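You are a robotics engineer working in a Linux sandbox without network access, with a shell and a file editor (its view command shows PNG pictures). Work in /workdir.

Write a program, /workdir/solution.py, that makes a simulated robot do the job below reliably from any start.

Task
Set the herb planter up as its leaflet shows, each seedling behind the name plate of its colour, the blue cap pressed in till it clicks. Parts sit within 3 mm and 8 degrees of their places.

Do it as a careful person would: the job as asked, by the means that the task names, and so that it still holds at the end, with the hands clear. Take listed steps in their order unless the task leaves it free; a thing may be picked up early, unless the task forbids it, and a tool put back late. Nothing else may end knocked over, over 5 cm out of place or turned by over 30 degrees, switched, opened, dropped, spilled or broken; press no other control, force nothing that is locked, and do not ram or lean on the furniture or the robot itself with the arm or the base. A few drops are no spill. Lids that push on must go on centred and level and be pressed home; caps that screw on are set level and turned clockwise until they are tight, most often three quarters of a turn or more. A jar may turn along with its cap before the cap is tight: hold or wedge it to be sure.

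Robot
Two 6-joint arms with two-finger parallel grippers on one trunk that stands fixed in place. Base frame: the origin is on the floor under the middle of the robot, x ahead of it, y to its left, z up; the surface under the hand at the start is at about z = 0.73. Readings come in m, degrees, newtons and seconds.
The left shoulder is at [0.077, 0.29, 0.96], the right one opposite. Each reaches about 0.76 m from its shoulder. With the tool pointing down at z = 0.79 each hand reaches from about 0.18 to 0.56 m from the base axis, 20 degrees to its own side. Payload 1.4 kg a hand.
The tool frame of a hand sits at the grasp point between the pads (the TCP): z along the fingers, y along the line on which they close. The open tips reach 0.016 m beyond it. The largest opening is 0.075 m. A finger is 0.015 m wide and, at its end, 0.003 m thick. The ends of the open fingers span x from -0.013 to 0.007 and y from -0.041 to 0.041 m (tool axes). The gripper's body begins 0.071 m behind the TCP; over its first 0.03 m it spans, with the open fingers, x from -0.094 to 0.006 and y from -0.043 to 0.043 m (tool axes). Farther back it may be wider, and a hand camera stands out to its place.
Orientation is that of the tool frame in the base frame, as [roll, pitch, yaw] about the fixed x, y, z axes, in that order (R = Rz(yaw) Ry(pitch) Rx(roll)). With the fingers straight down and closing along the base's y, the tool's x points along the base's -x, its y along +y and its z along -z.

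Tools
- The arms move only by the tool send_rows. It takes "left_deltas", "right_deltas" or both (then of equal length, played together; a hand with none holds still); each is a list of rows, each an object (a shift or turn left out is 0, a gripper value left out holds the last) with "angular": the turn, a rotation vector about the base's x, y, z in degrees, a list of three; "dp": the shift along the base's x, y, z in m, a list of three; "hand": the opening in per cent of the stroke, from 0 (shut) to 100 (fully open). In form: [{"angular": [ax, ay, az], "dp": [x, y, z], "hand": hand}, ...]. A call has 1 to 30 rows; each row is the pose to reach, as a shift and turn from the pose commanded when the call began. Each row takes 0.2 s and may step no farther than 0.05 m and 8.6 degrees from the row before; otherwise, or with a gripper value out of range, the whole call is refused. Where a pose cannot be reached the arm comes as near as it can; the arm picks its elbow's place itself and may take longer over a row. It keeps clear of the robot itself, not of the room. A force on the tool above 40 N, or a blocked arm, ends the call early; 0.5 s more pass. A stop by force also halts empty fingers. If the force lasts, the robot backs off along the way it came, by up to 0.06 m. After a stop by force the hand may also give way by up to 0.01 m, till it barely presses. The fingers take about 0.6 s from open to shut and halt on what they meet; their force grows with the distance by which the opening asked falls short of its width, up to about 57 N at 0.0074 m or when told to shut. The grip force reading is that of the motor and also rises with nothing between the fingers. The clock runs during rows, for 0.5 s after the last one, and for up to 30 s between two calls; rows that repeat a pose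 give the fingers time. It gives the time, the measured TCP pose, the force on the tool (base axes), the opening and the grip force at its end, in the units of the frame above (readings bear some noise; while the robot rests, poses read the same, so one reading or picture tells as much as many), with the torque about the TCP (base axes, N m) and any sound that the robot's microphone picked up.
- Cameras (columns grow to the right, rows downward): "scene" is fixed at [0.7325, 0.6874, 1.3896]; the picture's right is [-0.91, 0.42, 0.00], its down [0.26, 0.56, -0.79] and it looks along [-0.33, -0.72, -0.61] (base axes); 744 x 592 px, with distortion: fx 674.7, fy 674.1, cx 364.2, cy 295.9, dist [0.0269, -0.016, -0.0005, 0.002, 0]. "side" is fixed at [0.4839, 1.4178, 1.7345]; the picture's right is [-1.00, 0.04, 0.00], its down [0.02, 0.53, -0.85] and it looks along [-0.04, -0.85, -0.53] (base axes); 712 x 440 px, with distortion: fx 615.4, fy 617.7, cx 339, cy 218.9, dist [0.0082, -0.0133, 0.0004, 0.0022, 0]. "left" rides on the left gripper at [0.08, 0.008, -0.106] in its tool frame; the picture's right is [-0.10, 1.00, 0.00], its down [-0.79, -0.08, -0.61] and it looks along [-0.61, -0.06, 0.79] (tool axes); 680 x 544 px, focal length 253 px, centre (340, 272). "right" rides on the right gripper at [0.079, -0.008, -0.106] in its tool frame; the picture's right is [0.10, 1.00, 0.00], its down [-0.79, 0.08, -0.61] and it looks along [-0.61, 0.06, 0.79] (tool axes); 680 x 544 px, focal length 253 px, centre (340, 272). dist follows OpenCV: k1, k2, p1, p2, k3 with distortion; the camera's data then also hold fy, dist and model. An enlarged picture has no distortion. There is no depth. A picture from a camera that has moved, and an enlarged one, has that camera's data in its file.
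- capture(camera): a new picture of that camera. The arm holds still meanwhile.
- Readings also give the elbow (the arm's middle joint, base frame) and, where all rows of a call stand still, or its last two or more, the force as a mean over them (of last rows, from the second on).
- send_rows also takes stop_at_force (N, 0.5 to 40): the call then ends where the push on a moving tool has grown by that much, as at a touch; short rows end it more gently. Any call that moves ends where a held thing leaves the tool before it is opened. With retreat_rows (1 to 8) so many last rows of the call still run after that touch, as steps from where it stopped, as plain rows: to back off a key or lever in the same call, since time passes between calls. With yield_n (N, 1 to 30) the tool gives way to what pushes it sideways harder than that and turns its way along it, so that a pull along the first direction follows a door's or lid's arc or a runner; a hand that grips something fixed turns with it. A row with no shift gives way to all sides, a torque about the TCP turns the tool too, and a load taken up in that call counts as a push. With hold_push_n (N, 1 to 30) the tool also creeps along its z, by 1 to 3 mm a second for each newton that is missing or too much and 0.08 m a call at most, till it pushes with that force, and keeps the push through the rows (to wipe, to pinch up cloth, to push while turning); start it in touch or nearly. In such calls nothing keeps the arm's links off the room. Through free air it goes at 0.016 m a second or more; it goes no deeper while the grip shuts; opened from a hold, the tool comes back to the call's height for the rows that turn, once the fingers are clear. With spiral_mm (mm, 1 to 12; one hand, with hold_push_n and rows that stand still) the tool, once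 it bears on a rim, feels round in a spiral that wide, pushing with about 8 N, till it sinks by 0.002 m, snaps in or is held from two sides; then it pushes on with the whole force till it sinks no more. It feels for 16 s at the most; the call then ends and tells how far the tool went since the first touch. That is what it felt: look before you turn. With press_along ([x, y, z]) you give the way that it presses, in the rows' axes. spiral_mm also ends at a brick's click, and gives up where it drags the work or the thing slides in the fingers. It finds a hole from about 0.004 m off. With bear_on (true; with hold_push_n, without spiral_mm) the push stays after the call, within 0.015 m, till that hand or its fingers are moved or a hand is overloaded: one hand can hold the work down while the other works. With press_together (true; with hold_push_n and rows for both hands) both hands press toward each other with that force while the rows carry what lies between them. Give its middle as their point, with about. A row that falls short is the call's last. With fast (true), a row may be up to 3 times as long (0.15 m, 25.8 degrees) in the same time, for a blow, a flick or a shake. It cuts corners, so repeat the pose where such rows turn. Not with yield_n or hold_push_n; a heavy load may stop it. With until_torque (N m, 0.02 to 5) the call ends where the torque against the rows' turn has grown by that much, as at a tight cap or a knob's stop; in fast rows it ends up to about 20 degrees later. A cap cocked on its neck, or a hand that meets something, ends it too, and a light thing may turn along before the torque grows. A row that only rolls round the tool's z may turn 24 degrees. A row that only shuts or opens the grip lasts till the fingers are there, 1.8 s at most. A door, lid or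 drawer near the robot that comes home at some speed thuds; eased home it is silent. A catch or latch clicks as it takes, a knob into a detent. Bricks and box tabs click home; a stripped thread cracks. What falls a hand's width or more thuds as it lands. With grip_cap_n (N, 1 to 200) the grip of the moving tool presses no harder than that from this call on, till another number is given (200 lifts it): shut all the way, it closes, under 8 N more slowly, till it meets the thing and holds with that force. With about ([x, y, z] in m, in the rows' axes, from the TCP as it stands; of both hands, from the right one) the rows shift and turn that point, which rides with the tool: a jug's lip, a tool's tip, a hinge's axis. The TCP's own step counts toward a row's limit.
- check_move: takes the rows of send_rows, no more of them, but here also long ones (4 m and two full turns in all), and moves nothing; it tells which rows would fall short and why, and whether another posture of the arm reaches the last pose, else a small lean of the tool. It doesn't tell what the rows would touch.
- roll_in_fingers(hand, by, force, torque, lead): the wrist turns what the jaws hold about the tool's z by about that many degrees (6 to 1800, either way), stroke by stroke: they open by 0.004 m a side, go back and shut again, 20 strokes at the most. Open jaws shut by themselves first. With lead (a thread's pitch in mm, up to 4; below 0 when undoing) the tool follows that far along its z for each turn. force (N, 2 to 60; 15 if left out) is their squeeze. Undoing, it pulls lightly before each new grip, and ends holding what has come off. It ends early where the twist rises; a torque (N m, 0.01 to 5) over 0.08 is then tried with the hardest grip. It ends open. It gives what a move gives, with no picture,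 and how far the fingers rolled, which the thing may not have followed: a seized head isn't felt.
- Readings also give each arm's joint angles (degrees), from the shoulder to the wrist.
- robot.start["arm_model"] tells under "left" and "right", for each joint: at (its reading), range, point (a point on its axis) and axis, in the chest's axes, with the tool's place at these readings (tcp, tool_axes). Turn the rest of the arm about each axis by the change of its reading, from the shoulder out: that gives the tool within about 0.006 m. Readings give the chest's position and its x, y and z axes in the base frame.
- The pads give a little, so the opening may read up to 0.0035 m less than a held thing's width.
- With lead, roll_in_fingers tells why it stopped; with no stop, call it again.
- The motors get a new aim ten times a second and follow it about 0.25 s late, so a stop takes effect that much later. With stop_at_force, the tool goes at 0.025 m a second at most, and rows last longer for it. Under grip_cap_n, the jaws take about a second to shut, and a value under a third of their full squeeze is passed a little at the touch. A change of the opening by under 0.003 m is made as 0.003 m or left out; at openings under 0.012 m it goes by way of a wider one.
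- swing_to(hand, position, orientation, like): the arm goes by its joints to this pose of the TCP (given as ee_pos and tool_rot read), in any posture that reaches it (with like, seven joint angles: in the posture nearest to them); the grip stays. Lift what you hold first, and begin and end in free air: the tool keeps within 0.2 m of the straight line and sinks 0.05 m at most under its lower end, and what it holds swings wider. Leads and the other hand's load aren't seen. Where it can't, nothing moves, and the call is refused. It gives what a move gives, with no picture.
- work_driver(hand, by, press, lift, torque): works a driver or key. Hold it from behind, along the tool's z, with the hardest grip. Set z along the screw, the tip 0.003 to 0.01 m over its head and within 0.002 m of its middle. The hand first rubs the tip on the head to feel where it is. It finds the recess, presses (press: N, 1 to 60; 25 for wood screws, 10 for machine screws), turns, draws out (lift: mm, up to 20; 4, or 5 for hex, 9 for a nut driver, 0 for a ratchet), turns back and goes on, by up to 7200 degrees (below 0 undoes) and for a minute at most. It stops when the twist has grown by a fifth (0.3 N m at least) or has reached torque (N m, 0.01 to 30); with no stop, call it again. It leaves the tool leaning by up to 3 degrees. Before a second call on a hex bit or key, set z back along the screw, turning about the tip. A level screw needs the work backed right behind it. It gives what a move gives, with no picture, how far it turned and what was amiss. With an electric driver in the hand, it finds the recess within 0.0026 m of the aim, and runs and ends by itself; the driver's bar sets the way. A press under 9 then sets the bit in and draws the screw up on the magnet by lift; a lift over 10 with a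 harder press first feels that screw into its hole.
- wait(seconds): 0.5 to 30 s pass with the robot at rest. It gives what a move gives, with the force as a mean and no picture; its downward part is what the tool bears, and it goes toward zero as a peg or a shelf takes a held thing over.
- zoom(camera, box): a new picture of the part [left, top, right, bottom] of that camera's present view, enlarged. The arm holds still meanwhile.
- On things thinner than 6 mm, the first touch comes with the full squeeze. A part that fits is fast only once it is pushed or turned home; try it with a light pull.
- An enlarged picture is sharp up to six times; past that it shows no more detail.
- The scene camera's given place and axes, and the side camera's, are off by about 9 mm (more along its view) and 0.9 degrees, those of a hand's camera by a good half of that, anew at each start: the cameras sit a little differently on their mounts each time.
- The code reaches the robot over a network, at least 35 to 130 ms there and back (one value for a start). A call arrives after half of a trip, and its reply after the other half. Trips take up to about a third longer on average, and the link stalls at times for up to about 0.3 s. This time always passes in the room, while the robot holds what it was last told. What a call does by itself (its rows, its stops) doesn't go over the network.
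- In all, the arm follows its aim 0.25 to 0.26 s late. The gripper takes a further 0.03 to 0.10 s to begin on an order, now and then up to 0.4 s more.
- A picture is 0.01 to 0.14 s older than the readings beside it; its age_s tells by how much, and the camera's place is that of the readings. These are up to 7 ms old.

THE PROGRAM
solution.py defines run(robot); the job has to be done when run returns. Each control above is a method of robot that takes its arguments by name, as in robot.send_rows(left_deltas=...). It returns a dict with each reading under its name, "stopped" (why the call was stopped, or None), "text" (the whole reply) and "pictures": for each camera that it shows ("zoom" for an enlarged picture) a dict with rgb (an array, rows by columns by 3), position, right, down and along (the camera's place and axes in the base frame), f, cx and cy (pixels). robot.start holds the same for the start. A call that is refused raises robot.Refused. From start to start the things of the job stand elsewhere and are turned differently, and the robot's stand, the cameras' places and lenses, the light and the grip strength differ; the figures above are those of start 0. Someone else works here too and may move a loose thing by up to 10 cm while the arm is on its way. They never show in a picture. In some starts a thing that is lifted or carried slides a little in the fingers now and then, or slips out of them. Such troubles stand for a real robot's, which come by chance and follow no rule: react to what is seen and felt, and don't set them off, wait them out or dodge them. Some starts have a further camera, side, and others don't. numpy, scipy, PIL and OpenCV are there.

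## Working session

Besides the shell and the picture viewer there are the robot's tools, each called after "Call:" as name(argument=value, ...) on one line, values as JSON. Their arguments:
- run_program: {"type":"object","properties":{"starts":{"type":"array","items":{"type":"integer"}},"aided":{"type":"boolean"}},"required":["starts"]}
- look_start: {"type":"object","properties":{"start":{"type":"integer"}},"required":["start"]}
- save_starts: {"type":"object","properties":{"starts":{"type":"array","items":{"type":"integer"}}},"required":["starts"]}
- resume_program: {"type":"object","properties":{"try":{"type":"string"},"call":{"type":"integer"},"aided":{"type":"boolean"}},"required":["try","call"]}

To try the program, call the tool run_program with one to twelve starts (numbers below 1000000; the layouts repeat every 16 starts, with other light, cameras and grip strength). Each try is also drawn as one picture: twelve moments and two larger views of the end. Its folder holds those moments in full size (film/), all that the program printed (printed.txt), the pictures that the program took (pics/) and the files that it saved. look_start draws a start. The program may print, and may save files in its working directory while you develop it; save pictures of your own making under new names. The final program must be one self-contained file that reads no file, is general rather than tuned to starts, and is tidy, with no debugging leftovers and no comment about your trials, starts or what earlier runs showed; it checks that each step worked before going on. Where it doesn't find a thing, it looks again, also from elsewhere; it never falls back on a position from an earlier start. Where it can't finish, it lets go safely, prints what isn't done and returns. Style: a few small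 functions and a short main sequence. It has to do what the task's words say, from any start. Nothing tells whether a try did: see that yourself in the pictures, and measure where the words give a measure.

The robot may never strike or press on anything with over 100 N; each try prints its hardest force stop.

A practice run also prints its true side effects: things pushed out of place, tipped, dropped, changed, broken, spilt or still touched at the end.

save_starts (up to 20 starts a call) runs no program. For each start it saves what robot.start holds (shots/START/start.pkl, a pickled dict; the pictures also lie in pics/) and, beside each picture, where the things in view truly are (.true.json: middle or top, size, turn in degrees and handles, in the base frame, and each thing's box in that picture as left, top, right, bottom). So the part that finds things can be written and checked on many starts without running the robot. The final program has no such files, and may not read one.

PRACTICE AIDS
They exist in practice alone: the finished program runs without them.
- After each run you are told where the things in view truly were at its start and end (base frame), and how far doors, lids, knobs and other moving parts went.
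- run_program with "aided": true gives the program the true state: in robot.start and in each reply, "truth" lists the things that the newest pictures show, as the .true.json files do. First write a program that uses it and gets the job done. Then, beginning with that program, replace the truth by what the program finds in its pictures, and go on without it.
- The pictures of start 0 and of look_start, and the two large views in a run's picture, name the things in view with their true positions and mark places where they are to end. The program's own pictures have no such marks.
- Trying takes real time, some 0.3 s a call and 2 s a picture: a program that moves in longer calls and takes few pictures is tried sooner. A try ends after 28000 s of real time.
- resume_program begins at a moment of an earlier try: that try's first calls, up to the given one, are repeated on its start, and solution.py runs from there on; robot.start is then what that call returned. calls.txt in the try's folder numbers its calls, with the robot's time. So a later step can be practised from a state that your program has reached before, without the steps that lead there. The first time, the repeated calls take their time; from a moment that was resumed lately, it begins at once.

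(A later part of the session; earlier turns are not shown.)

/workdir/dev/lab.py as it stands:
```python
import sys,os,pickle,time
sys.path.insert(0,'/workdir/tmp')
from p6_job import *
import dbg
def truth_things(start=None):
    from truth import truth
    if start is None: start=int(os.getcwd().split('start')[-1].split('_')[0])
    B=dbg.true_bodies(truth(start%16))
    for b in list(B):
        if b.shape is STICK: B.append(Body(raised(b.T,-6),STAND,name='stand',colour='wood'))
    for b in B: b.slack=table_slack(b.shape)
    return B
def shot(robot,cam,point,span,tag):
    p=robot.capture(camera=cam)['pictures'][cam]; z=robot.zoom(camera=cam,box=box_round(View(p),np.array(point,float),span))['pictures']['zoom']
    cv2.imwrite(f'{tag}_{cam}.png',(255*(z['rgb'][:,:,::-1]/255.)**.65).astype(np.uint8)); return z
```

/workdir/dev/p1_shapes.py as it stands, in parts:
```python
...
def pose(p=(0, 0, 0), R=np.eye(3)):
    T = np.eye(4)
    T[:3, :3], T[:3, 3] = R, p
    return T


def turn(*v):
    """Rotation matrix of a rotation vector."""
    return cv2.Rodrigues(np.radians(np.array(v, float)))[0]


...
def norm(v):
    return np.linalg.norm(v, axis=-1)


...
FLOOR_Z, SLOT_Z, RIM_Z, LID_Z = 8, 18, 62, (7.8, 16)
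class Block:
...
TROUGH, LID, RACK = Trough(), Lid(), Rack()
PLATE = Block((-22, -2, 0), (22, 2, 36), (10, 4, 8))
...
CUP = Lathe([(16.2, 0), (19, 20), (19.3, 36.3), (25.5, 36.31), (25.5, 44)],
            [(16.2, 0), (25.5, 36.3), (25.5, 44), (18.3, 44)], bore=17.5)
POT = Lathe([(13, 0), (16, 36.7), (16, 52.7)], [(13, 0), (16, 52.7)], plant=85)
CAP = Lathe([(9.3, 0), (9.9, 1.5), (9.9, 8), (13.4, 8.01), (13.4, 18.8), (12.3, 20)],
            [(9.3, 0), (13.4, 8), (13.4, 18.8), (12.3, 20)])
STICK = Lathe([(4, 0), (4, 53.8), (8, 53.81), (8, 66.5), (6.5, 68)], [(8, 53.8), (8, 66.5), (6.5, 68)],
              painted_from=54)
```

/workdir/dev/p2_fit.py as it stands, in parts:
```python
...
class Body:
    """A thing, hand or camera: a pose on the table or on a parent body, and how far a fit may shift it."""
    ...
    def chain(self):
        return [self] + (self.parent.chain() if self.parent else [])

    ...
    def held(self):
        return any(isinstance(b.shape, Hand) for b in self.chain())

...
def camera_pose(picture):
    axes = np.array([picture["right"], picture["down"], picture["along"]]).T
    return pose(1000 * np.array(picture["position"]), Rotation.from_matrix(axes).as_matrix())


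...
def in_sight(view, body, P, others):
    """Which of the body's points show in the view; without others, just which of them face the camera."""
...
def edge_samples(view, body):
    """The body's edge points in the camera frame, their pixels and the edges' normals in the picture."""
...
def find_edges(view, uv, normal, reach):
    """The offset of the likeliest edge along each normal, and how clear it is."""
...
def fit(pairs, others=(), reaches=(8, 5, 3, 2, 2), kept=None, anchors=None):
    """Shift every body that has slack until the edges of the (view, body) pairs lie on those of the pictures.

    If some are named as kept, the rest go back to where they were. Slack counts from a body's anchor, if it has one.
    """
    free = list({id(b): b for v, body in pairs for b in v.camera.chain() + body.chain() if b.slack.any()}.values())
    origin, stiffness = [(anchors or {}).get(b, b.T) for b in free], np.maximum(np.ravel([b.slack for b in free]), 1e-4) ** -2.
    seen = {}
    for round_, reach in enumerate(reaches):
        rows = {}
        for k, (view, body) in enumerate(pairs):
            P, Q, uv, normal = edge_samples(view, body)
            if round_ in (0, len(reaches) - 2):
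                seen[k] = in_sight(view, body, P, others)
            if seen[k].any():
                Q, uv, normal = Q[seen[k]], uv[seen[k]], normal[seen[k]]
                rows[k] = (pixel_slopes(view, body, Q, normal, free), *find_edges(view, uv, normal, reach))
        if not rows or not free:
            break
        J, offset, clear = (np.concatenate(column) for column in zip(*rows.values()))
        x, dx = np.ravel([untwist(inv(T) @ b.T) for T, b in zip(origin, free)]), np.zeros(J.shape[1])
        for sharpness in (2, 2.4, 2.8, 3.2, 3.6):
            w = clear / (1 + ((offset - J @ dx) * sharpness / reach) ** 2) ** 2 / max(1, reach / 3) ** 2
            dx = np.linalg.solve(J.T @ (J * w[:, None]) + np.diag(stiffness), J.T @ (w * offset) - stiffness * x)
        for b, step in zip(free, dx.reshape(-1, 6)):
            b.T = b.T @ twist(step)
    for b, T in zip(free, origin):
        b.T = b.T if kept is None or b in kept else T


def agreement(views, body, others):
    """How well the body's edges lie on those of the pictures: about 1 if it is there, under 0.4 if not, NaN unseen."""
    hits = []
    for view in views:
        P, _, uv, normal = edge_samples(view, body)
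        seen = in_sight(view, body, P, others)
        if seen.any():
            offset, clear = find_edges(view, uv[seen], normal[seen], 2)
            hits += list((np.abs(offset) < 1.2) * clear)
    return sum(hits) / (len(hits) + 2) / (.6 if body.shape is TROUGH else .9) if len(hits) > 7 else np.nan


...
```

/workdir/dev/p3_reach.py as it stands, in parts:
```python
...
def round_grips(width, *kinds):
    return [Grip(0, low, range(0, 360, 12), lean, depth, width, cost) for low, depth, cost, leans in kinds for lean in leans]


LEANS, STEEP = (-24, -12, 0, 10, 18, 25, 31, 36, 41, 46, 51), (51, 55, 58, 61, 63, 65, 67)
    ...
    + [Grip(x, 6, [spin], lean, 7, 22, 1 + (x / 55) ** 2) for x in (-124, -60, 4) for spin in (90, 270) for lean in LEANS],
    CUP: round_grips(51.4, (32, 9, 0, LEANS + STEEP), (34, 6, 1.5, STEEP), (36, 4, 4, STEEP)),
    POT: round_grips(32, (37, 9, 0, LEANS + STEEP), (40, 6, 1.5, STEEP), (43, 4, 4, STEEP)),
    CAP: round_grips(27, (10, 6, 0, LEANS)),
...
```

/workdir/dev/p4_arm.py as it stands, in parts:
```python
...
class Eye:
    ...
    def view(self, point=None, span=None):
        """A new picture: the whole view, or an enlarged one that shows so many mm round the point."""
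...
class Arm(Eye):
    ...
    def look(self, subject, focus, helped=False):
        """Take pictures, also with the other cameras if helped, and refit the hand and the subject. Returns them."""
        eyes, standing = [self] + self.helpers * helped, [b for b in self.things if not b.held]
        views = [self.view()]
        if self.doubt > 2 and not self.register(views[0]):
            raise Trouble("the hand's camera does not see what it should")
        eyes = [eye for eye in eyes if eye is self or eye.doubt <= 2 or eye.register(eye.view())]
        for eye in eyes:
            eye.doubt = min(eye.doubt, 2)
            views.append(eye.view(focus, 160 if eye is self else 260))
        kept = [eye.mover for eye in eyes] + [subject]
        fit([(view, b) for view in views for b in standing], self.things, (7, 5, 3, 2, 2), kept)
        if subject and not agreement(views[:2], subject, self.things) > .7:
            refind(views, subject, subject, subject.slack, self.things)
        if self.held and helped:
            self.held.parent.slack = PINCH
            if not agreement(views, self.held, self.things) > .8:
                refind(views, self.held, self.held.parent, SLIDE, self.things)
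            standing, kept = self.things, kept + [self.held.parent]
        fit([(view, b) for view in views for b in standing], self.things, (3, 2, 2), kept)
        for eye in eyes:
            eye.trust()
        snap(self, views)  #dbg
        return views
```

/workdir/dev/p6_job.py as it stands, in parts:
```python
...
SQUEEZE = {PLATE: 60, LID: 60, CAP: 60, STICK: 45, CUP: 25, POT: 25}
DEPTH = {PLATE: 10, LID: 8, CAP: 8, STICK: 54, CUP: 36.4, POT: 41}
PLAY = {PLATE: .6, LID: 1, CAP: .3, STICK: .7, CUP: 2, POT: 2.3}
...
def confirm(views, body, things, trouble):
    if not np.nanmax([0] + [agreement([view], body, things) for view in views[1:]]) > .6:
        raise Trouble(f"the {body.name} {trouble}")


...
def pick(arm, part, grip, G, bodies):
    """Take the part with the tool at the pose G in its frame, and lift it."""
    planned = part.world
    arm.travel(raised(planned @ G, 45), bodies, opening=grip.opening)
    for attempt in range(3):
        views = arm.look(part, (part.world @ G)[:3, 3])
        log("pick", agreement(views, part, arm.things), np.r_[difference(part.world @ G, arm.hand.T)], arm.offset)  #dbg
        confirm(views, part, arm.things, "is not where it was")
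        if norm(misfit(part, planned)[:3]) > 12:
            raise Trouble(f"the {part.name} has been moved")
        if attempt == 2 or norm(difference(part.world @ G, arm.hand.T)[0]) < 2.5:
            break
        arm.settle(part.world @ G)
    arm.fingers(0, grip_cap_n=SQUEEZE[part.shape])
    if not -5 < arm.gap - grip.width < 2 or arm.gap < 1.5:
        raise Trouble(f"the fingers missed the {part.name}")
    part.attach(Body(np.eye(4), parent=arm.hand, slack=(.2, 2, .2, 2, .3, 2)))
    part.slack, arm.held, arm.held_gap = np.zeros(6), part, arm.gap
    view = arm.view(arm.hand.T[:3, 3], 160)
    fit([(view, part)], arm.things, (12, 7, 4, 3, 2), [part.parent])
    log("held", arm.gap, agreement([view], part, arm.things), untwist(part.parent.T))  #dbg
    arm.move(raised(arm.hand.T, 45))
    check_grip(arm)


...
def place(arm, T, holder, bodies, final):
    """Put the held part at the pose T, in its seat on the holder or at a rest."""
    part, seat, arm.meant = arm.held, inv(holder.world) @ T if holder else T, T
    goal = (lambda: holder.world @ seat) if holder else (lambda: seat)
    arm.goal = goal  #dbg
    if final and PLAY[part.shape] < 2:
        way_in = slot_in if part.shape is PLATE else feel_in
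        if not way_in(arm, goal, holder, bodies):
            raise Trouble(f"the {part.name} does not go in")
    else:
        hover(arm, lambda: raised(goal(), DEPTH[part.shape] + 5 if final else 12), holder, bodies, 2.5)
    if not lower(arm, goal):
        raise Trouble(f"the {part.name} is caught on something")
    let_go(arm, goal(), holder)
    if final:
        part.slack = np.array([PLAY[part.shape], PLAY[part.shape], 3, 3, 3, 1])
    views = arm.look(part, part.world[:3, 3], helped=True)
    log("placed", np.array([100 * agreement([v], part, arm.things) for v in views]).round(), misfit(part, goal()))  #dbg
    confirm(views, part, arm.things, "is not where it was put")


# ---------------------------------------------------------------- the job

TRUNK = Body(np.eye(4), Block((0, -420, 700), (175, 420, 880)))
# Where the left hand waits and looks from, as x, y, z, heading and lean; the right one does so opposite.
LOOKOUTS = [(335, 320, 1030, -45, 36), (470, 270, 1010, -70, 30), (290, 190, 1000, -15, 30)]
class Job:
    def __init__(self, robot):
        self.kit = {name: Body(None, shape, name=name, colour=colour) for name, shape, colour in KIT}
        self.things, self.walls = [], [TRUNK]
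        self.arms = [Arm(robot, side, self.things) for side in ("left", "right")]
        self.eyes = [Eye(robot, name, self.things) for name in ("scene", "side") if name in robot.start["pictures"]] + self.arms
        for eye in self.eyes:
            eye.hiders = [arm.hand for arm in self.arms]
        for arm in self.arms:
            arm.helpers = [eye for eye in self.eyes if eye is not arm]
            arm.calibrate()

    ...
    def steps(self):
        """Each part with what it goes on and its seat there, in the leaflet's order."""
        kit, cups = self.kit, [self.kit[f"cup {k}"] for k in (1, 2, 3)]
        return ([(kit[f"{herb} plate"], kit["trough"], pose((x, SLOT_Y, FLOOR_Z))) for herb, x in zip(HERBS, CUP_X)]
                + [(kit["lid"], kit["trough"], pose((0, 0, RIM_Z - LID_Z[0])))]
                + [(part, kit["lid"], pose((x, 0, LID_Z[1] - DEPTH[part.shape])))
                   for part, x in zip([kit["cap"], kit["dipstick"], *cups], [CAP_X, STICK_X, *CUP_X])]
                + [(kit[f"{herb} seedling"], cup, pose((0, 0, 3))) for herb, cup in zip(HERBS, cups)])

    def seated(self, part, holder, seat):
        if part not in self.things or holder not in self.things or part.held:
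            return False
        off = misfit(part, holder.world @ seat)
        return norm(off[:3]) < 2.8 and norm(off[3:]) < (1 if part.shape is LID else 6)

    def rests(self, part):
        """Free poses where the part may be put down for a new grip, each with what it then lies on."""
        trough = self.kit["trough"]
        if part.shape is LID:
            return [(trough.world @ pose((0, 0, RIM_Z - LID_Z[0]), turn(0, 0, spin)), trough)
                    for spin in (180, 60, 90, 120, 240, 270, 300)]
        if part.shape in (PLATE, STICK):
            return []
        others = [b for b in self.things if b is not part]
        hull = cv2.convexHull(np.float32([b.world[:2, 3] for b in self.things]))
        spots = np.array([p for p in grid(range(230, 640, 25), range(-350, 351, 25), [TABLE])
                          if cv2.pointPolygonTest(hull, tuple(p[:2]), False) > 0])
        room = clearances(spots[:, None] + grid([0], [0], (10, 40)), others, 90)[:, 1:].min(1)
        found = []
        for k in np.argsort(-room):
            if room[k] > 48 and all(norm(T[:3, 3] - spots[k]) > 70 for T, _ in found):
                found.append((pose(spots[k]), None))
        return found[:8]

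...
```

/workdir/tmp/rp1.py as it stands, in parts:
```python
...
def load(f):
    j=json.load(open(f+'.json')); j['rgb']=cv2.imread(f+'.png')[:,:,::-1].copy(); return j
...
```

View /workdir/runs/021_start11/o009.jpg

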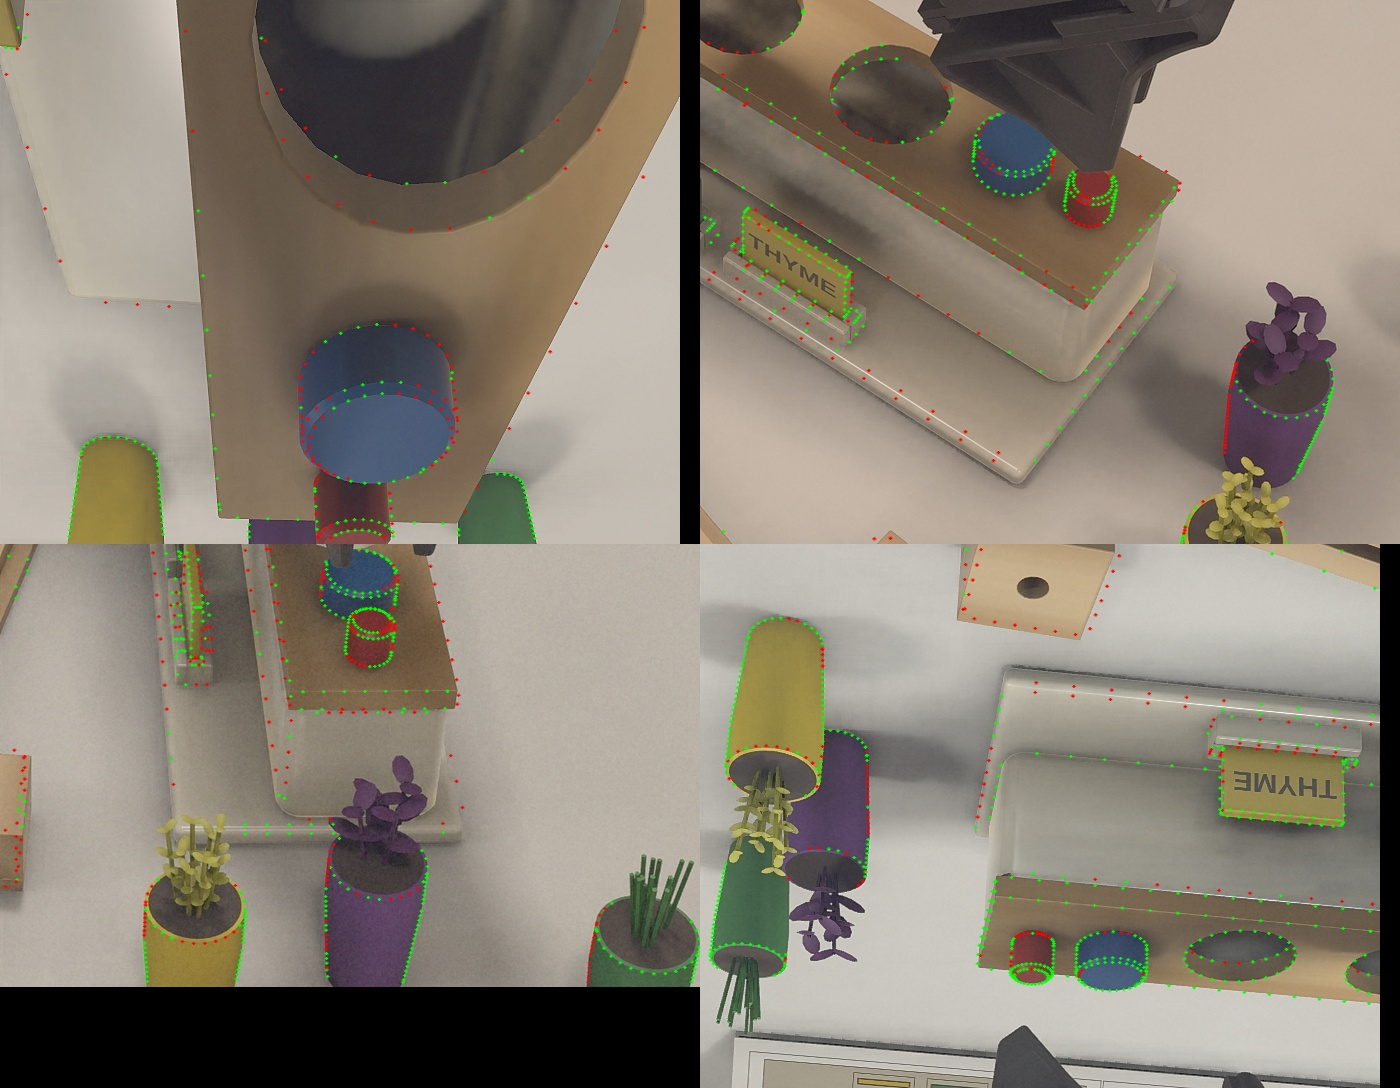

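```bash
cd /workdir; python3 - <<'E'
import sys,json,glob; sys.path[:0]=['dev','tmp']
from lab import *
# plate edge = strongest long straight edge in the left-hand pictures taken next to cup 2
planes=[]
for f in sorted(glob.glob('runs/021_start11/pics/*_left.json')):
    j=json.load(open(f)); c=j.get('camera',j); 
    if 'position' not in c: print(j.keys()); break
    p=np.array(c['position'])*1000
    if p[0]<175 and 100<p[1]<200:
        im=cv2.imread(f[:-4]+'png',0); e=cv2.Canny(im,60,150); L=cv2.HoughLines(e,1,np.pi/720,150)
        if L is None: continue
        T=camera_pose(c)
        for r,t in L[:6,0]:
            n=T[:3,:3]@np.array([np.cos(t),np.sin(t),(340*np.cos(t)+272*np.sin(t)-r)/253.2]); n/=norm(n)
            if abs(n[1])<.08: planes.append((n[0],n[2],n@p-n[1]*p[1])); print(f[-14:],p,n.round(2)*100); break
A=np.array(planes); print(np.linalg.lstsq(A[:,:2],A[:,2],rcond=None)[0])
E
```

```text
/323_left.json [148.3 166.8 951.2] [99.  3. 15.]
/329_left.json [146.6 165.8 900.6] [95.  3. 32.]
/339_left.json [155.2 171.1 948.3] [100.   3.   9.]
/343_left.json [147.  162.9 899.2] [95.  3. 32.]
/353_left.json [153.5 171.7 946.9] [99.  2. 11.]
/359_left.json [148.1 165.1 901.7] [95.  3. 30.]
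/368_left.json [154.4 171.  949. ] [99.  2. 10.]
/371_left.json [147.3 164.  899. ] [94.  4. 33.]
/381_left.json [155.  172.5 947.8] [100.   2.   9.]
/384_left.json [146.7 162.2 900.8] [94.  3. 33.]
/394_left.json [153.  171.4 948.2] [99.  2. 11.]
/397_left.json [147.7 162.9 899.2] [95.  3. 31.]
/407_left.json [154.5 171.4 947.8] [100.   3.   9.]
/410_left.json [149.  163.1 899. ] [96.  3. 29.]
/419_left.json [150.9 170.6 949.1] [99.  3. 13.]
/422_left.json [150.  163.1 900.3] [96.  3. 26.]
[163.9 850.4]
```

```bash
cd /workdir; python3 - <<'E'
def sub(f,*pairs):
    s=open(f).read()
    for a,b in pairs:
        assert a in s,(f,a)
        s=s.replace(a,b)
    open(f,'w').write(s)
open('/workdir/tmp/sub.py','w').write('''def sub(f,*pairs):
    f='/workdir/dev/'+f; s=open(f).read()
    for a,b in pairs:
        assert a in s,(f,a)
        s=s.replace(a,b)
    open(f,'w').write(s)
def cut(f,a,b,new):
    f='/workdir/dev/'+f; s=open(f).read(); i=s.index(a); j=s.index(b,i+1) if b else len(s)
    open(f,'w').write(s[:i]+new+s[j:])
''')
sub('dev/p2_fit.py',('''        P, _, uv, normal = edge_samples(view, body)
        seen = in_sight(view, body, P, others)
        if seen.any():
            offset, clear = find_edges(view, uv[seen], normal[seen], 2)
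            hits += list((np.abs(offset) < 1.2) * clear)''','''        P, Q, uv, normal = edge_samples(view, body)
        seen = in_sight(view, body, P, others)
        if seen.any():
            near = np.clip(.45 * view.f / Q[seen, 2], 1.2, 2.6)
            offset, clear = find_edges(view, uv[seen], normal[seen], 2 + int(near.mean() > 1.6))
            hits += list((np.abs(offset) < near) * clear)'''))
sub('dev/p4_arm.py',('''        kept = [eye.mover for eye in eyes] + [subject]
''','''        kept = None if len(eyes) > 1 else [self.hand] + (subject.chain() if subject else [])
'''),("            standing, kept = self.things, kept + [self.held.parent]\n","            standing = self.things\n"),
("if not agreement(views, self.held, self.things) > .8:","if not np.sort(np.nan_to_num([agreement([view], self.held, self.things) for view in views]))[-3:].mean() > .8:"))
sub('dev/p6_job.py',
('''DEPTH = {PLATE: 10, LID: 8, CAP: 8, STICK: 54, CUP: 36.4, POT: 41}''','''DEPTH = {PLATE: 10, LID: 7.2, CAP: 6.7, STICK: 52, CUP: 35.8, POT: 40}'''),
("pose((0, 0, RIM_Z - LID_Z[0]))","pose((0, 0, RIM_Z - DEPTH[LID]))"),
("cup, pose((0, 0, 3)))","cup, pose((0, 0, CUP.top - DEPTH[POT])))"),
("for view in views[1:]]) > .6:","for view in views]) > .55:"),
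('''        confirm(views, part, arm.things, "is not where it was")
        if norm(misfit''','''        if attempt == 0:
            confirm(views, part, arm.things, "is not where it was")
        if norm(misfit'''),
("eye.hiders = [arm.hand for arm in self.arms]","eye.hiders = [CHEST] + [arm.hand for arm in self.arms]"),
('''TRUNK = Body(np.eye(4), Block((0, -420, 700), (175, 420, 880)))
''','''CHEST = Body(np.eye(4), Block((0, -420, 810), (167, 420, 852)))
TRUNK = Body(np.eye(4), Block((0, -420, 700), (175, 420, 880)))  # the chest with the room that the arms leave round it
'''),
('''    confirm(views, part, arm.things, "is not where it was put")
''','''    confirm(views, part, arm.things, "is not where it was put")
    part.slack = np.minimum(part.slack, (1, 1, .5, .5, .5, 1)) if final else part.slack
'''),
("return norm(off[:3]) < 2.8 and norm(off[3:]) < (1 if part.shape is LID else 6)","return norm(off[:2]) < 2.8 and abs(off[2]) < 2.5 and norm(off[3:]) < (1 if part.shape is LID else 6)"),
("pose((0, 0, RIM_Z - LID_Z[0]), turn(0, 0, spin))","pose((0, 0, RIM_Z - DEPTH[LID]), turn(0, 0, spin))"),
)
sub('dev/p3_reach.py',("POT: round_grips(32, (37, 9, 0, LEANS + STEEP), (40, 6, 1.5, STEEP), (43, 4, 4, STEEP)),","POT: round_grips(32, (37, 9, 0, LEANS + STEEP), (40, 6, 1.5, STEEP), (43, 4, 4, STEEP), (43, 7, 4, LEANS)),"),
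("CUP: round_grips(51.4, (32, 9, 0, LEANS + STEEP), (34, 6, 1.5, STEEP), (36, 4, 4, STEEP)),","CUP: round_grips(51.4, (32, 9, 0, LEANS + STEEP), (34, 6, 1.5, STEEP), (36, 4, 4, STEEP), (38, 6, 5, LEANS)),"))
E
rm dev/resume.txt
```

```text
(no output)
```

Call:
run_program(starts=[0,13,5,8])

```text
start 0: the program crashed; ended at 50 s after 30 calls; force stops 0; side effects: hb name0 is still touched; picture: runs/022_start0/film.png
truly, at the start (base frame, m): planter lid middle [0.541, -0.115, 0.738], turned 41.0 degrees; growing cup middle [0.648, 0.197, 0.752], turned 88.0 degrees; basil seedling middle [0.34, -0.168, 0.772], turned 163.0 degrees; basil name plate middle [0.321, 0.049, 0.754], turned -138.0 degrees; growing cup middle [0.548, 0.158, 0.752], turned -19.0 degrees; chives seedling middle [0.415, -0.271, 0.772], turned -166.0 degrees; chives name plate middle [0.432, 0.15, 0.754], turned -138.0 degrees; growing cup middle [0.712, 0.023, 0.752], turned 175.0 degrees; thyme seedling middle [0.284, -0.136, 0.772], turned -150.0 degrees; thyme name plate middle [0.376, 0.1, 0.754], turned -138.0 degrees; dipstick middle [0.282, -0.018, 0.77], turned -126.0 degrees; filler cap middle [0.217, -0.115, 0.74], turned 85.0 degrees; label rack middle [0.376, 0.1, 0.738], turned -138.0 degrees; dipstick block middle [0.282, -0.018, 0.744], turned -126.0 degrees; planter trough middle [0.464, -0.026, 0.761], turned -135.0 degrees; wooden tray middle [0.17, -0.339, 0.747], turned -135.0 degrees
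truly, at the end (base frame, m): planter lid middle [0.541, -0.115, 0.738], turned 41.0 degrees; growing cup middle [0.648, 0.197, 0.752], turned 88.0 degrees; basil seedling middle [0.34, -0.168, 0.772], turned 163.0 degrees; basil name plate middle [0.389, 0.081, 0.826], turned 127.0 degrees; growing cup middle [0.548, 0.158, 0.752], turned -19.0 degrees; chives seedling middle [0.415, -0.271, 0.772], turned -166.0 degrees; chives name plate middle [0.432, 0.15, 0.754], turned -138.0 degrees; growing cup middle [0.712, 0.023, 0.752], turned 175.0 degrees; thyme seedling middle [0.284, -0.136, 0.772], turned -150.0 degrees; thyme name plate middle [0.377, 0.099, 0.754], turned -138.0 degrees; dipstick middle [0.282, -0.018, 0.77], turned -126.0 degrees; filler cap middle [0.217, -0.115, 0.74], turned 85.0 degrees; label rack middle [0.377, 0.099, 0.738], turned -138.0 degrees; planter trough middle [0.464, -0.026, 0.761], turned -135.0 degrees; dipstick block middle [0.282, -0.018, 0.744], turned -126.0 degrees; wooden tray middle [0.17, -0.339, 0.747], turned -135.0 degrees
Traceback (most recent call last):
  File "/workdir/dev/exp.py", line 7, in run
    else: p6_job.run(devlog.Counting(robot))
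          ~~~~~~~~~~^^^^^^^^^^^^^^^^^^^^^^^^
  File "/workdir/dev/p6_job.py", line 290, in run
    main(job)
    ~~~~^^^^^
  File "/workdir/dev/p6_job.py", line 295, in main
    if not job.install(*step):
           ~~~~~~~~~~~^^^^^^^
  File "/workdir/dev/p6_job.py", line 274, in install
    self.carry(part, holder, seat)
    ~~~~~~~~~~^^^^^^^^^^^^^^^^^^^^
  File "/workdir/dev/p6_job.py", line 252, in carry
    place(arm, on.world @ T if on else T, on, self.bodies(arm), final)
    ~~~~~^^^^^^^^^^^^^^^^^^^^^^^^^^^^^^^^^^^^^^^^^^^^^^^^^^^^^^^^^^^^^
  File "/workdir/dev/p6_job.py", line 140, in place
    if not way_in(arm, goal, holder, bodies):
           ~~~~~~^^^^^^^^^^^^^^^^^^^^^^^^^^^
  File "/workdir/dev/p6_job.py", line 91, in slot_in
    hover(arm, lambda: goal() @ tilt, holder, bodies, 1.2)
    ~~~~~^^^^^^^^^^^^^^^^^^^^^^^^^^^^^^^^^^^^^^^^^^^^^^^^^
  File "/workdir/dev/p6_job.py", line 66, in hover
    arm.travel(holding(arm, raised(target(), 15)), bodies)
    ~~~~~~~~~~^^^^^^^^^^^^^^^^^^^^^^^^^^^^^^^^^^^^^^^^^^^^
  File "/workdir/dev/p4_arm.py", line 164, in travel
    self.follow(np.vstack([self.route(self.run_up(T), bodies), [T]]), **options)
    ~~~~~~~~~~~^^^^^^^^^^^^^^^^^^^^^^^^^^^^^^^^^^^^^^^^^^^^^^^^^^^^^^^^^^^^^^^^^
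  File "/workdir/dev/p4_arm.py", line 128, in follow
    if self.send(rows, **options)["stopped"]:
       ~~~~~~~~~^^^^^^^^^^^^^^^^^
  File "/workdir/dev/p4_arm.py", line 120, in send
    reply = self.robot.send_rows(**{self.name + "_deltas": rows}, **options)
  File "/workdir/dev/devlog.py", line 29, in g
    self.n+=1; return f(**kw)
                      ~^^^^^^
Refused: row 1 steps farther than a row can; nothing moved

start 13: the program ran to its end; ended at 677 s after 613 calls; force stops 0; side effects: none; picture: runs/022_start13/film.png
truly, at the start (base frame, m): planter lid middle [0.585, -0.151, 0.738], turned 36.0 degrees; growing cup middle [0.599, 0.225, 0.752], turned -54.0 degrees; basil seedling middle [0.317, -0.216, 0.772], turned -138.0 degrees; basil name plate middle [0.366, 0.035, 0.754], turned -137.0 degrees; growing cup middle [0.695, 0.111, 0.752], turned -116.0 degrees; chives seedling middle [0.368, -0.192, 0.772], turned -148.0 degrees; chives name plate middle [0.475, 0.138, 0.754], turned -137.0 degrees; growing cup middle [0.747, 0.019, 0.752], turned 21.0 degrees; thyme seedling middle [0.319, -0.135, 0.772], turned -150.0 degrees; thyme name plate middle [0.421, 0.087, 0.754], turned -137.0 degrees; dipstick middle [0.272, -0.048, 0.77], turned -130.0 degrees; filler cap middle [0.246, -0.138, 0.74], turned -155.0 degrees; label rack middle [0.421, 0.087, 0.738], turned -137.0 degrees; dipstick block middle [0.272, -0.048, 0.744], turned -130.0 degrees; planter trough middle [0.464, -0.026, 0.761], turned -135.0 degrees; wooden tray middle [0.17, -0.339, 0.747], turned -135.0 degrees
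truly, at the end (base frame, m): planter lid middle [0.474, -0.035, 0.793], turned -135.0 degrees; growing cup middle [0.493, -0.016, 0.787], turned -60.0 degrees; basil seedling middle [0.541, 0.03, 0.811], turned -105.0 degrees; basil name plate middle [0.501, 0.068, 0.756], turned -135.0 degrees; growing cup middle [0.45, -0.06, 0.787], turned -106.0 degrees; chives seedling middle [0.494, -0.016, 0.811], turned -139.0 degrees; chives name plate middle [0.456, 0.022, 0.756], turned -134.0 degrees; growing cup middle [0.54, 0.03, 0.787], turned 15.0 degrees; thyme seedling middle [0.451, -0.061, 0.811], turned -154.0 degrees; thyme name plate middle [0.411, -0.022, 0.756], turned -135.0 degrees; dipstick middle [0.393, -0.117, 0.783], turned -156.0 degrees; filler cap middle [0.414, -0.096, 0.804], turned 155.0 degrees; wooden tray middle [0.17, -0.339, 0.747], turned -135.0 degrees; label rack middle [0.421, 0.086, 0.738], turned -137.0 degrees; dipstick block middle [0.275, -0.043, 0.744], turned -130.0 degrees; planter trough middle [0.464, -0.026, 0.761], turned -135.0 degrees
Trying again: the thyme plate does not go in.
Trying again: the arm was stopped on its way.
Trying again: the hand's camera does not see what it should.
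Trying again: the cup 2 is caught on something.
Trying again: the chives seedling is caught on something.
Trying again: the thyme seedling is caught on something.
The planter is set up.

start 5: the program ran to its end; ended at 409 s after 254 calls; force stops 0; side effects: hb name0 is still touched; picture: runs/022_start5/film.png
truly, at the start (base frame, m): planter lid middle [0.488, 0.14, 0.738], turned -136.0 degrees; growing cup middle [0.32, -0.002, 0.752], turned -160.0 degrees; basil seedling middle [0.702, -0.198, 0.772], turned -37.0 degrees; basil name plate middle [0.509, -0.192, 0.754], turned -41.0 degrees; growing cup middle [0.48, 0.243, 0.752], turned -37.0 degrees; chives seedling middle [0.786, -0.102, 0.772], turned -20.0 degrees; chives name plate middle [0.396, -0.093, 0.754], turned -41.0 degrees; growing cup middle [0.359, 0.132, 0.752], turned 147.0 degrees; thyme seedling middle [0.656, -0.238, 0.772], turned -130.0 degrees; thyme name plate middle [0.453, -0.143, 0.754], turned -41.0 degrees; dipstick middle [0.546, -0.275, 0.77], turned -62.0 degrees; filler cap middle [0.622, -0.324, 0.74], turned -32.0 degrees; plum jar middle [0.223, 0.159, 0.753], turned -63.0 degrees; lemon jar middle [0.283, 0.219, 0.753], turned -45.0 degrees; fig jar middle [0.343, 0.279, 0.753], turned -27.0 degrees; cherry jar middle [0.163, 0.219, 0.753], turned -72.0 degrees
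truly, at the end (base frame, m): planter lid middle [0.488, 0.14, 0.738], turned -136.0 degrees; growing cup middle [0.32, -0.002, 0.752], turned -160.0 degrees; basil seedling middle [0.702, -0.198, 0.772], turned -37.0 degrees; basil name plate middle [0.34, -0.319, 1.021], turned 44.0 degrees; growing cup middle [0.48, 0.243, 0.752], turned -37.0 degrees; chives seedling middle [0.786, -0.102, 0.772], turned -20.0 degrees; chives name plate middle [0.397, -0.093, 0.754], turned -41.0 degrees; growing cup middle [0.359, 0.132, 0.752], turned 147.0 degrees; thyme seedling middle [0.656, -0.238, 0.772], turned -130.0 degrees; thyme name plate middle [0.453, -0.142, 0.754], turned -41.0 degrees; dipstick middle [0.546, -0.275, 0.77], turned -62.0 degrees; filler cap middle [0.622, -0.324, 0.74], turned -32.0 degrees; address label middle [0.403, 0.389, 0.805], turned -45.0 degrees; fig jar middle [0.343, 0.279, 0.753], turned -27.0 degrees; lime jar middle [0.283, 0.339, 0.753], turned -36.0 degrees; label feeder middle [0.421, 0.407, 0.767], turned -45.0 degrees
Trying again: the basil plate does not go in.
Trying again: the basil plate does not go in.
Trying again: the basil plate does not go in.
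Trying again: the basil plate does not go in.
Trying again: the basil plate does not go in.
Trying again: the basil plate does not go in.
Trying again: the basil plate does not go in.
Trying again: the basil plate does not go in.
Not in place: basil plate, chives plate, thyme plate, lid, cap, dipstick, cup 1, cup 2, cup 3, basil seedling, chives seedling, thyme seedling.

start 8: the program ran to its end; ended at 734 s after 640 calls; force stops 0; side effects: none; picture: runs/022_start8/film.png
truly, at the start (base frame, m): planter lid middle [0.622, 0.107, 0.738], turned -82.0 degrees; growing cup middle [0.515, 0.141, 0.752], turned 13.0 degrees; basil seedling middle [0.449, -0.3, 0.772], turned -111.0 degrees; basil name plate middle [0.334, -0.078, 0.754], turned -79.0 degrees; growing cup middle [0.42, 0.126, 0.752], turned 52.0 degrees; chives seedling middle [0.572, -0.258, 0.772], turned 139.0 degrees; chives name plate middle [0.305, 0.069, 0.754], turned -79.0 degrees; growing cup middle [0.621, -0.174, 0.752], turned -74.0 degrees; thyme seedling middle [0.395, -0.29, 0.772], turned -90.0 degrees; thyme name plate middle [0.32, -0.004, 0.754], turned -79.0 degrees; dipstick middle [0.294, -0.194, 0.77], turned -87.0 degrees; filler cap middle [0.304, -0.29, 0.74], turned -75.0 degrees; dipstick block middle [0.294, -0.194, 0.744], turned -87.0 degrees; label rack middle [0.32, -0.004, 0.738], turned -79.0 degrees; plum jar middle [0.37, 0.305, 0.753], turned -108.0 degrees; planter trough middle [0.446, -0.09, 0.761], turned -90.0 degrees
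truly, at the end (base frame, m): planter lid middle [0.46, -0.091, 0.793], turned -90.0 degrees; growing cup middle [0.46, 0.001, 0.787], turned -3.0 degrees; basil seedling middle [0.461, 0.002, 0.811], turned -68.0 degrees; basil name plate middle [0.406, 0.002, 0.756], turned -90.0 degrees; growing cup middle [0.459, -0.127, 0.787], turned 95.0 degrees; chives seedling middle [0.462, -0.063, 0.811], turned 169.0 degrees; chives name plate middle [0.406, -0.062, 0.756], turned -90.0 degrees; growing cup middle [0.46, -0.063, 0.787], turned -20.0 degrees; thyme seedling middle [0.461, -0.126, 0.811], turned -60.0 degrees; thyme name plate middle [0.406, -0.126, 0.756], turned -90.0 degrees; dipstick middle [0.461, -0.207, 0.783], turned -32.0 degrees; filler cap middle [0.46, -0.177, 0.804], turned -82.0 degrees; plum jar middle [0.37, 0.305, 0.753], turned -108.0 degrees; cherry jar middle [0.37, 0.39, 0.753], turned -117.0 degrees; lemon jar middle [0.455, 0.305, 0.753], turned -90.0 degrees; apricot jar middle [0.455, 0.39, 0.753], turned -99.0 degrees
Trying again: the basil plate does not go in.
Trying again: the basil plate does not go in.
Trying again: the basil plate does not go in.
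Trying again: the basil plate does not go in.
Trying again: the thyme plate does not go in.
The planter is set up.
```

```bash
cd /workdir; for s in 0 13 5 8; do tail -1 runs/022_start$s/log.txt | cut -c1-20; done; f(){ grep -v " find \|--- call\|refind" runs/022_start$1/log.txt | cut -c1-175; }; f 0 | head -9;  f 5 | head -22
```

```text
[100 1121s] --- call
[37 634s] refind cup
[105 1179s] --- call
[0 20s] moving (array([ 1.6, -1. , -0.8]), array([ 0.1, -0.3,  0.4]))
[1 46s] basil plate left final width 4 [-36.8 366.7 -23.5 180.4  -1.4 -82.2] [-32.4 488.1 -21.5 180.4  -1.4 100.1]
[2 61s] pick 0.99 [ 3.9  5.7 44.5  1.   1.1 -0.5] [ 0.8  2.  -3.3  0.7  1.4  3.2]
[3 65s] pick 1.04 [ 2.1  2.7 -1.2 -0.3  0.2  0.3] [ 1.1  1.6 -3.5  0.7  1.7  3.6]
[4 69s] pick 1.01 [ 0.6 -0.5  1.6  0.1 -0.1 -0.2] [ 1.1  1.8 -3.3  0.7  1.6  3.5]
[4 72s] held 3.20 0.91 [-0.1 -0.9 -0.  -0.3  0.   0.4]
[4 80s] Traceback (most recent call last):
  File "/workdir/dev/exp.py", line 7, in run
    else: p6_job.run(devlog.Counting(robot))
[1 45s] basil plate right final width 4 [ 10.5 497.6 -28.5 183.5   0.4  50.3] [ 40.2 490.  -26.5 183.5   0.4 -96.8]
[2 61s] pick 1.04 [ 0.8 12.4 42.4 -1.1 -1.6  1.3] [  0.8 -12.4  -0.1  -3.8   0.1   2.6]
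[3 65s] pick 1.06 [-1.4 -3.  -1.  -0.5  0.7 -1.3] [  0.7 -12.1  -0.1  -3.6   0.    2.6]
[4 69s] pick 0.94 [ 0.   0.4  0.2 -0.1 -0.1 -0.2] [  0.7 -12.6  -0.3  -3.7  -0.    2.6]
[4 71s] held 3.10 1.00 [ 0.2 -0.1  0.1 -0.2  0.  -0.3]
[5 88s] hover [-3.6  2.  20.4 -0.6 -2.4 -0.3] 1.02 [ 99. 105.  35.  79.  12.] [ 0.  -0.1  0.3 -0.   1.  -0.1]
[6 95s] hover [ 0.5  0.5 -0.9  0.1  0.3 -0.9] 1.01 [ 84. 106.  91.  83.  76.] [ 0.3 -0.4 -0.3 -0.1  0.7  0.7]
[6 100s] press 4 {} [ 0.2  1.8 11.5  0.3 -5.9 -0.4] [2.3, 0.7, 6.7] 
[6 118s] press 5 {'spiral_mm': 4} [ 3.5  2.5 11.2  0.3 -5.7 -0.2] [1.8, 3.6, 7.5] the right tool went since the first touch: [0.0007, 0.0006, -0.0002]
[6 118s] TROUBLE the basil plate does not go in
[6 125s] moving (array([ 1.9,  0.5, -0.6]), array([ 0. , -0.6, -0.1]))
[8 145s] hover [-15.5   8.3  14.5   0.5   0.    0.2] 1.05 [102. 102.  34.  30.  86.] [ 0.3 -0.2 -0.4 -0.2  0.4  0. ]
[9 152s] hover [ 2.6 -3.   1.  -0.6 -0.9 -0.1] 1.06 [102. 103.  95. 104. 100.] [ 0.6 -0.3 -0.7 -0.2  0.7  0.6]
[10 160s] hover [ 0.6 -0.4 -0.4  0.1 -0.4 -0. ] 1.07 [ 95. 103.  82.  95.  90.] [ 0.8 -0.3 -0.9 -0.3  1.2  0.5]
[10 165s] press 4 {} [ 0.7 -0.   7.2  0.  -6.9  0.6] [-5.5, -3.9, 6.9] 
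[10 187s] press 5 {'spiral_mm': 4} [ 3.6 -0.4  6.9  0.1 -7.7  0.8] [2.4, 5.1, 8.5] the right tool went since the first touch: [0.0005, -0.0001, -0.0004]
[10 187s] TROUBLE the basil plate does not go in
[12 214s] hover [-16.6   6.5  14.5   0.6  -0.5  -0.1] 1.01 [ 92. 103.  44.  49. 103.] [ 0.8 -0.2 -0.9 -0.2  1.3  0.3]
[13 222s] hover [ 2.6 -1.9 -1.3 -0.3  0.  -0.6] 1.07 [103. 103.  93.  96.  79.] [ 0.6 -0.5 -0.8 -0.1  0.8  1. ]
[14 231s] hover [-0.4  0.3  0.3 -0.2 -0.3  0.6] 1.04 [ 92. 103.  81.  99.  80.] [ 0.4 -0.2 -0.3 -0.2  1.1  0.3]
[14 235s] press 4 {} [-0.8  0.6  7.2 -0.3 -6.8  1.1] [-1.4, -0.9, 6.5] 
[14 256s] press 5 {'spiral_mm': 4} [ 2.5  0.5  6.4 -1.1 -8.1  0.7] [0.6, 5.7, 10.2] the right tool went since the first touch: [0.0006, 0.0003, -0.0006]
```

```bash
cd /workdir; f(){ grep -v " find \|--- call\|refind\|moving\|\] pick\|\] held" runs/022_start$1/log.txt | cut -c1-165; }; f 13 | grep -v "\] hover" | sed -n '8,70p' | cut -d' ' -f1,3- | sed 's/  */ /g'
```

```text
[13 lower 0.00 [-1.1 -2.2 0.4 0.3 -0.3 0.7]
[14 placed [ 97. 102. 74. 78. 86.] [-0.2 0.3 -0.4 0.7 0.6 1. ]
[14 thyme plate right final width 4 [ 46.9 519.1 -19.1 162.2 2.4 8.3] [ 38.2 436.2 -17.1 162.2 -0.8 -1.6]
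[19 press 4 {} [ 3. -0.1 7. -0.1 -7.4 -0.1] [-0.6, 1.2, 7.3] 
[19 press 5 {'spiral_mm': 4} [ 4.1 -2.1 6.8 1.9 -8.9 0.4] [2.0, 4.3, 4.4] the right tool went since the first touch: [0.0012, -0.0004, -0.0005]
[19 TROUBLE the thyme plate does not go in
[22 press 4 {} [ 1.8 -0.7 12.6 -0.2 -6.7 -0. ] [1.7, 2.1, 6.3] 
[22 press 5 {'spiral_mm': 4} [ 1. 3.2 3.6 -1.6 -8.5 0.5] [-0.8, -1.3, 4.9] the right tool went since the first touch: [-0.0033, -0.0002, -0.0095] | stopped
[22 lower 0.00 [ 0.1 1. 0.6 -0. -0.3 0.2]
[23 placed [ 98. 104. 89. 70. 100.] [ 0.8 0.4 -0.3 -0.1 -0.1 -0.2]
[23 lid right rest width 58 [ 14.9 518.5 -33.7 155.6 -7.7 -14.3] [ 35.8 485. 21.1 175.1 25.6 84.7]
[25 ! stopped in row 6 (right hand): the held thing left the tool; the commanded pose is now the measured one stopped in row 6 (right hand): the held thing l
[25 TROUBLE the arm was stopped on its way
[26 lid right rest width 58 [ 15.1 523.3 -37. 156.2 -6.1 -12.1] [ 35.6 487.8 17.8 175.9 26.2 84.6]
[32 lower 0.00 [0.8 0.5 1.3 0. 0.1 0.2]
[33 placed [104. 106. 106. 97. 108.] [ 0. 0.6 -0. 0. 0. 0.2]
[33 lid right final width 58 [ 33.5 491.3 16.9 179.7 1.6 -97. ] [ 33.1 495.8 16.9 179.7 1.6 -7.3]
[38 press 4 {} [-0.4 0.2 1.6 -0. 0.2 -0.2] [0.4, 0.3, 2.9] 
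[38 lower 0.00 [ 0.2 0.2 1.5 0.2 -0.1 -0.2]
[39 placed [102. 105. 104. 100. 108.] [-0. 0.5 -0.3 -0.1 0.1 -0.1]
[39 cap right final width 27 [ 43.5 254.3 -26.5 171.8 -5.1 -35.6] [ 30.3 419.2 37.1 169.4 0.8 2. ]
[44 press 4 {} [ 0.5 -0.4 0.4 0.4 0.3 -0. ] [-1.1, 0.8, 6.4] 
[44 press 30 {} [ 0. -2.9 -6. -0.1 0.3 0. ] [-2.4, -1.2, 29.3] heard: snap
[44 lower 0.00 [-2.1 -1.9 -6. 0.2 0.3 0.1]
[45 placed [106. 108. 98. 100. 100.] [-0. -0.1 0.2 -0.2 0.2 -0. ]
[45 dipstick right final width 16 [ 51.7 373.7 18.7 179.5 1.4 -4. ] [ 29.6 422.4 31. 179.3 1.3 1.1]
[51 press 4 {} [ 0.9 0.4 42.6 0.1 -0.3 0. ] [-0.3, -0.2, 2.0] 
[51 lower 0.00 [ 0.3 -0. -0.8 -0. 0.2 0.4]
[52 placed [100. 105. 103. 99. 98.] [ 0.2 0.1 0.4 -0.5 0.5 -0. ]
[52 cup 1 left final width 51.40 [-21.7 595.3 -61.4 113.1 2.8 7.6] [-30. 400.9 -26.6 113.1 -2. 5.4]
[55 register left False 0 3 [-10.5 7.8 -9.2 3.1 -4.5 3.1]
[55 register left False 0 3 [-14.1 15.4 -11. 5.6 -3.2 3. ]
[55 register left False 1 3 [ 2. 1.1 0.3 -0.2 -1.1 0.5]
[55 register left True 1 2 [-24.3 11.1 -17.7 4. -1.1 0.4]
[56 register left False 0 5 [-2.2 1.6 -1.2 -0.1 1.9 -0.6]
[56 register left False 2 7 [14.2 -1.7 9.5 -3.3 1.3 0.6]
[56 register left False 1 5 [-0.6 1.5 -0.5 -0.1 0.3 -0.5]
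[56 register left False 3 7 [13.9 -1.5 5.2 -2.9 2.9 1.1]
[56 TROUBLE the hand's camera does not see what it should
[56 register left False 2 14 [ 3. -0.7 -0.1 0.6 -0.2 1.6]
[56 register left True 14 14 [16.9 6.7 19.1 -2.7 7.1 0.2]
[59 lower 14.00 [ 0.2 0.2 1.2 -0.4 0.2 0.3]
[60 placed [97. 58. 85. 80. 85.] [0.6 0.3 0. 0.1 0.1 0. ]
[60 cup 2 left final width 51.40 [ -9.1 521.8 0.4 157.5 0.6 9.8] [-38.1 513. 35. 158.6 -7.4 -15.1]
[65 lower 6.00 [ 0.4 0.2 5.2 -0.1 -0.5 0.4]
[65 TROUBLE the cup 2 is caught on something
[68 lower 6.00 [-0.6 1.7 1. 0.3 -0.2 0.6]
[69 placed [87. 91. 83. 80. 80.] [-1.2 0.2 0. 0.1 -0. -0. ]
[69 cup 3 left final width 51.40 [-18.1 563.1 -25.4 129.6 -2.7 1.7] [-51.6 455.2 9.3 140.6 -31.1 -31.8]
[74 lower 10.00 [ 1.1 0.5 -0.3 -0.5 -0.5 1.5]
[75 placed [58. 62. 88. 86. 89.] [ 0.9 -0.2 0.1 -0. -0. -0. ]
[75 basil seedling left final width 32 [-66.1 520.2 -1.9 145.1 -2.9 1.2] [-31.6 494. 37.1 145.3 -2. 2.5]
[80 lower 7.00 [ 0.6 0.4 2.7 0.1 -0.4 0.1]
[81 placed [ 74. 91. 100. 102. 80.] [-0.5 -1.1 1.5 0.1 0.8 -0. ]
[81 chives seedling right final width 32 [ 19.5 315.1 -0.6 162.2 0.2 0. ] [ 33.8 507.3 37.9 162.1 1.9 5.1]
[86 lower 6.00 [ 1. 1.2 4.8 0.3 -0.5 0.3]
[86 TROUBLE the chives seedling is caught on something
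[90 lower 6.00 [-0.3 -0.2 3.2 0.1 0. 0.2]
[91 placed [74. 95. 94. 86. 75.] [ 0.2 -0.2 1.4 -0.4 0.5 0. ]
[91 thyme seedling right final width 32 [ 33. 316.7 -0.2 169.2 0.7 1.6] [ 31.9 467.6 38.4 169.3 1.1 3.6]
[96 lower 7.00 [ 0.2 -0.6 4. 0.2 -0.1 0.4]
[96 TROUBLE the thyme seedling is caught on something
[99 lower 6.00 [ 0.5 -0.7 0.9 0.1 -0.2 -0.2]
```

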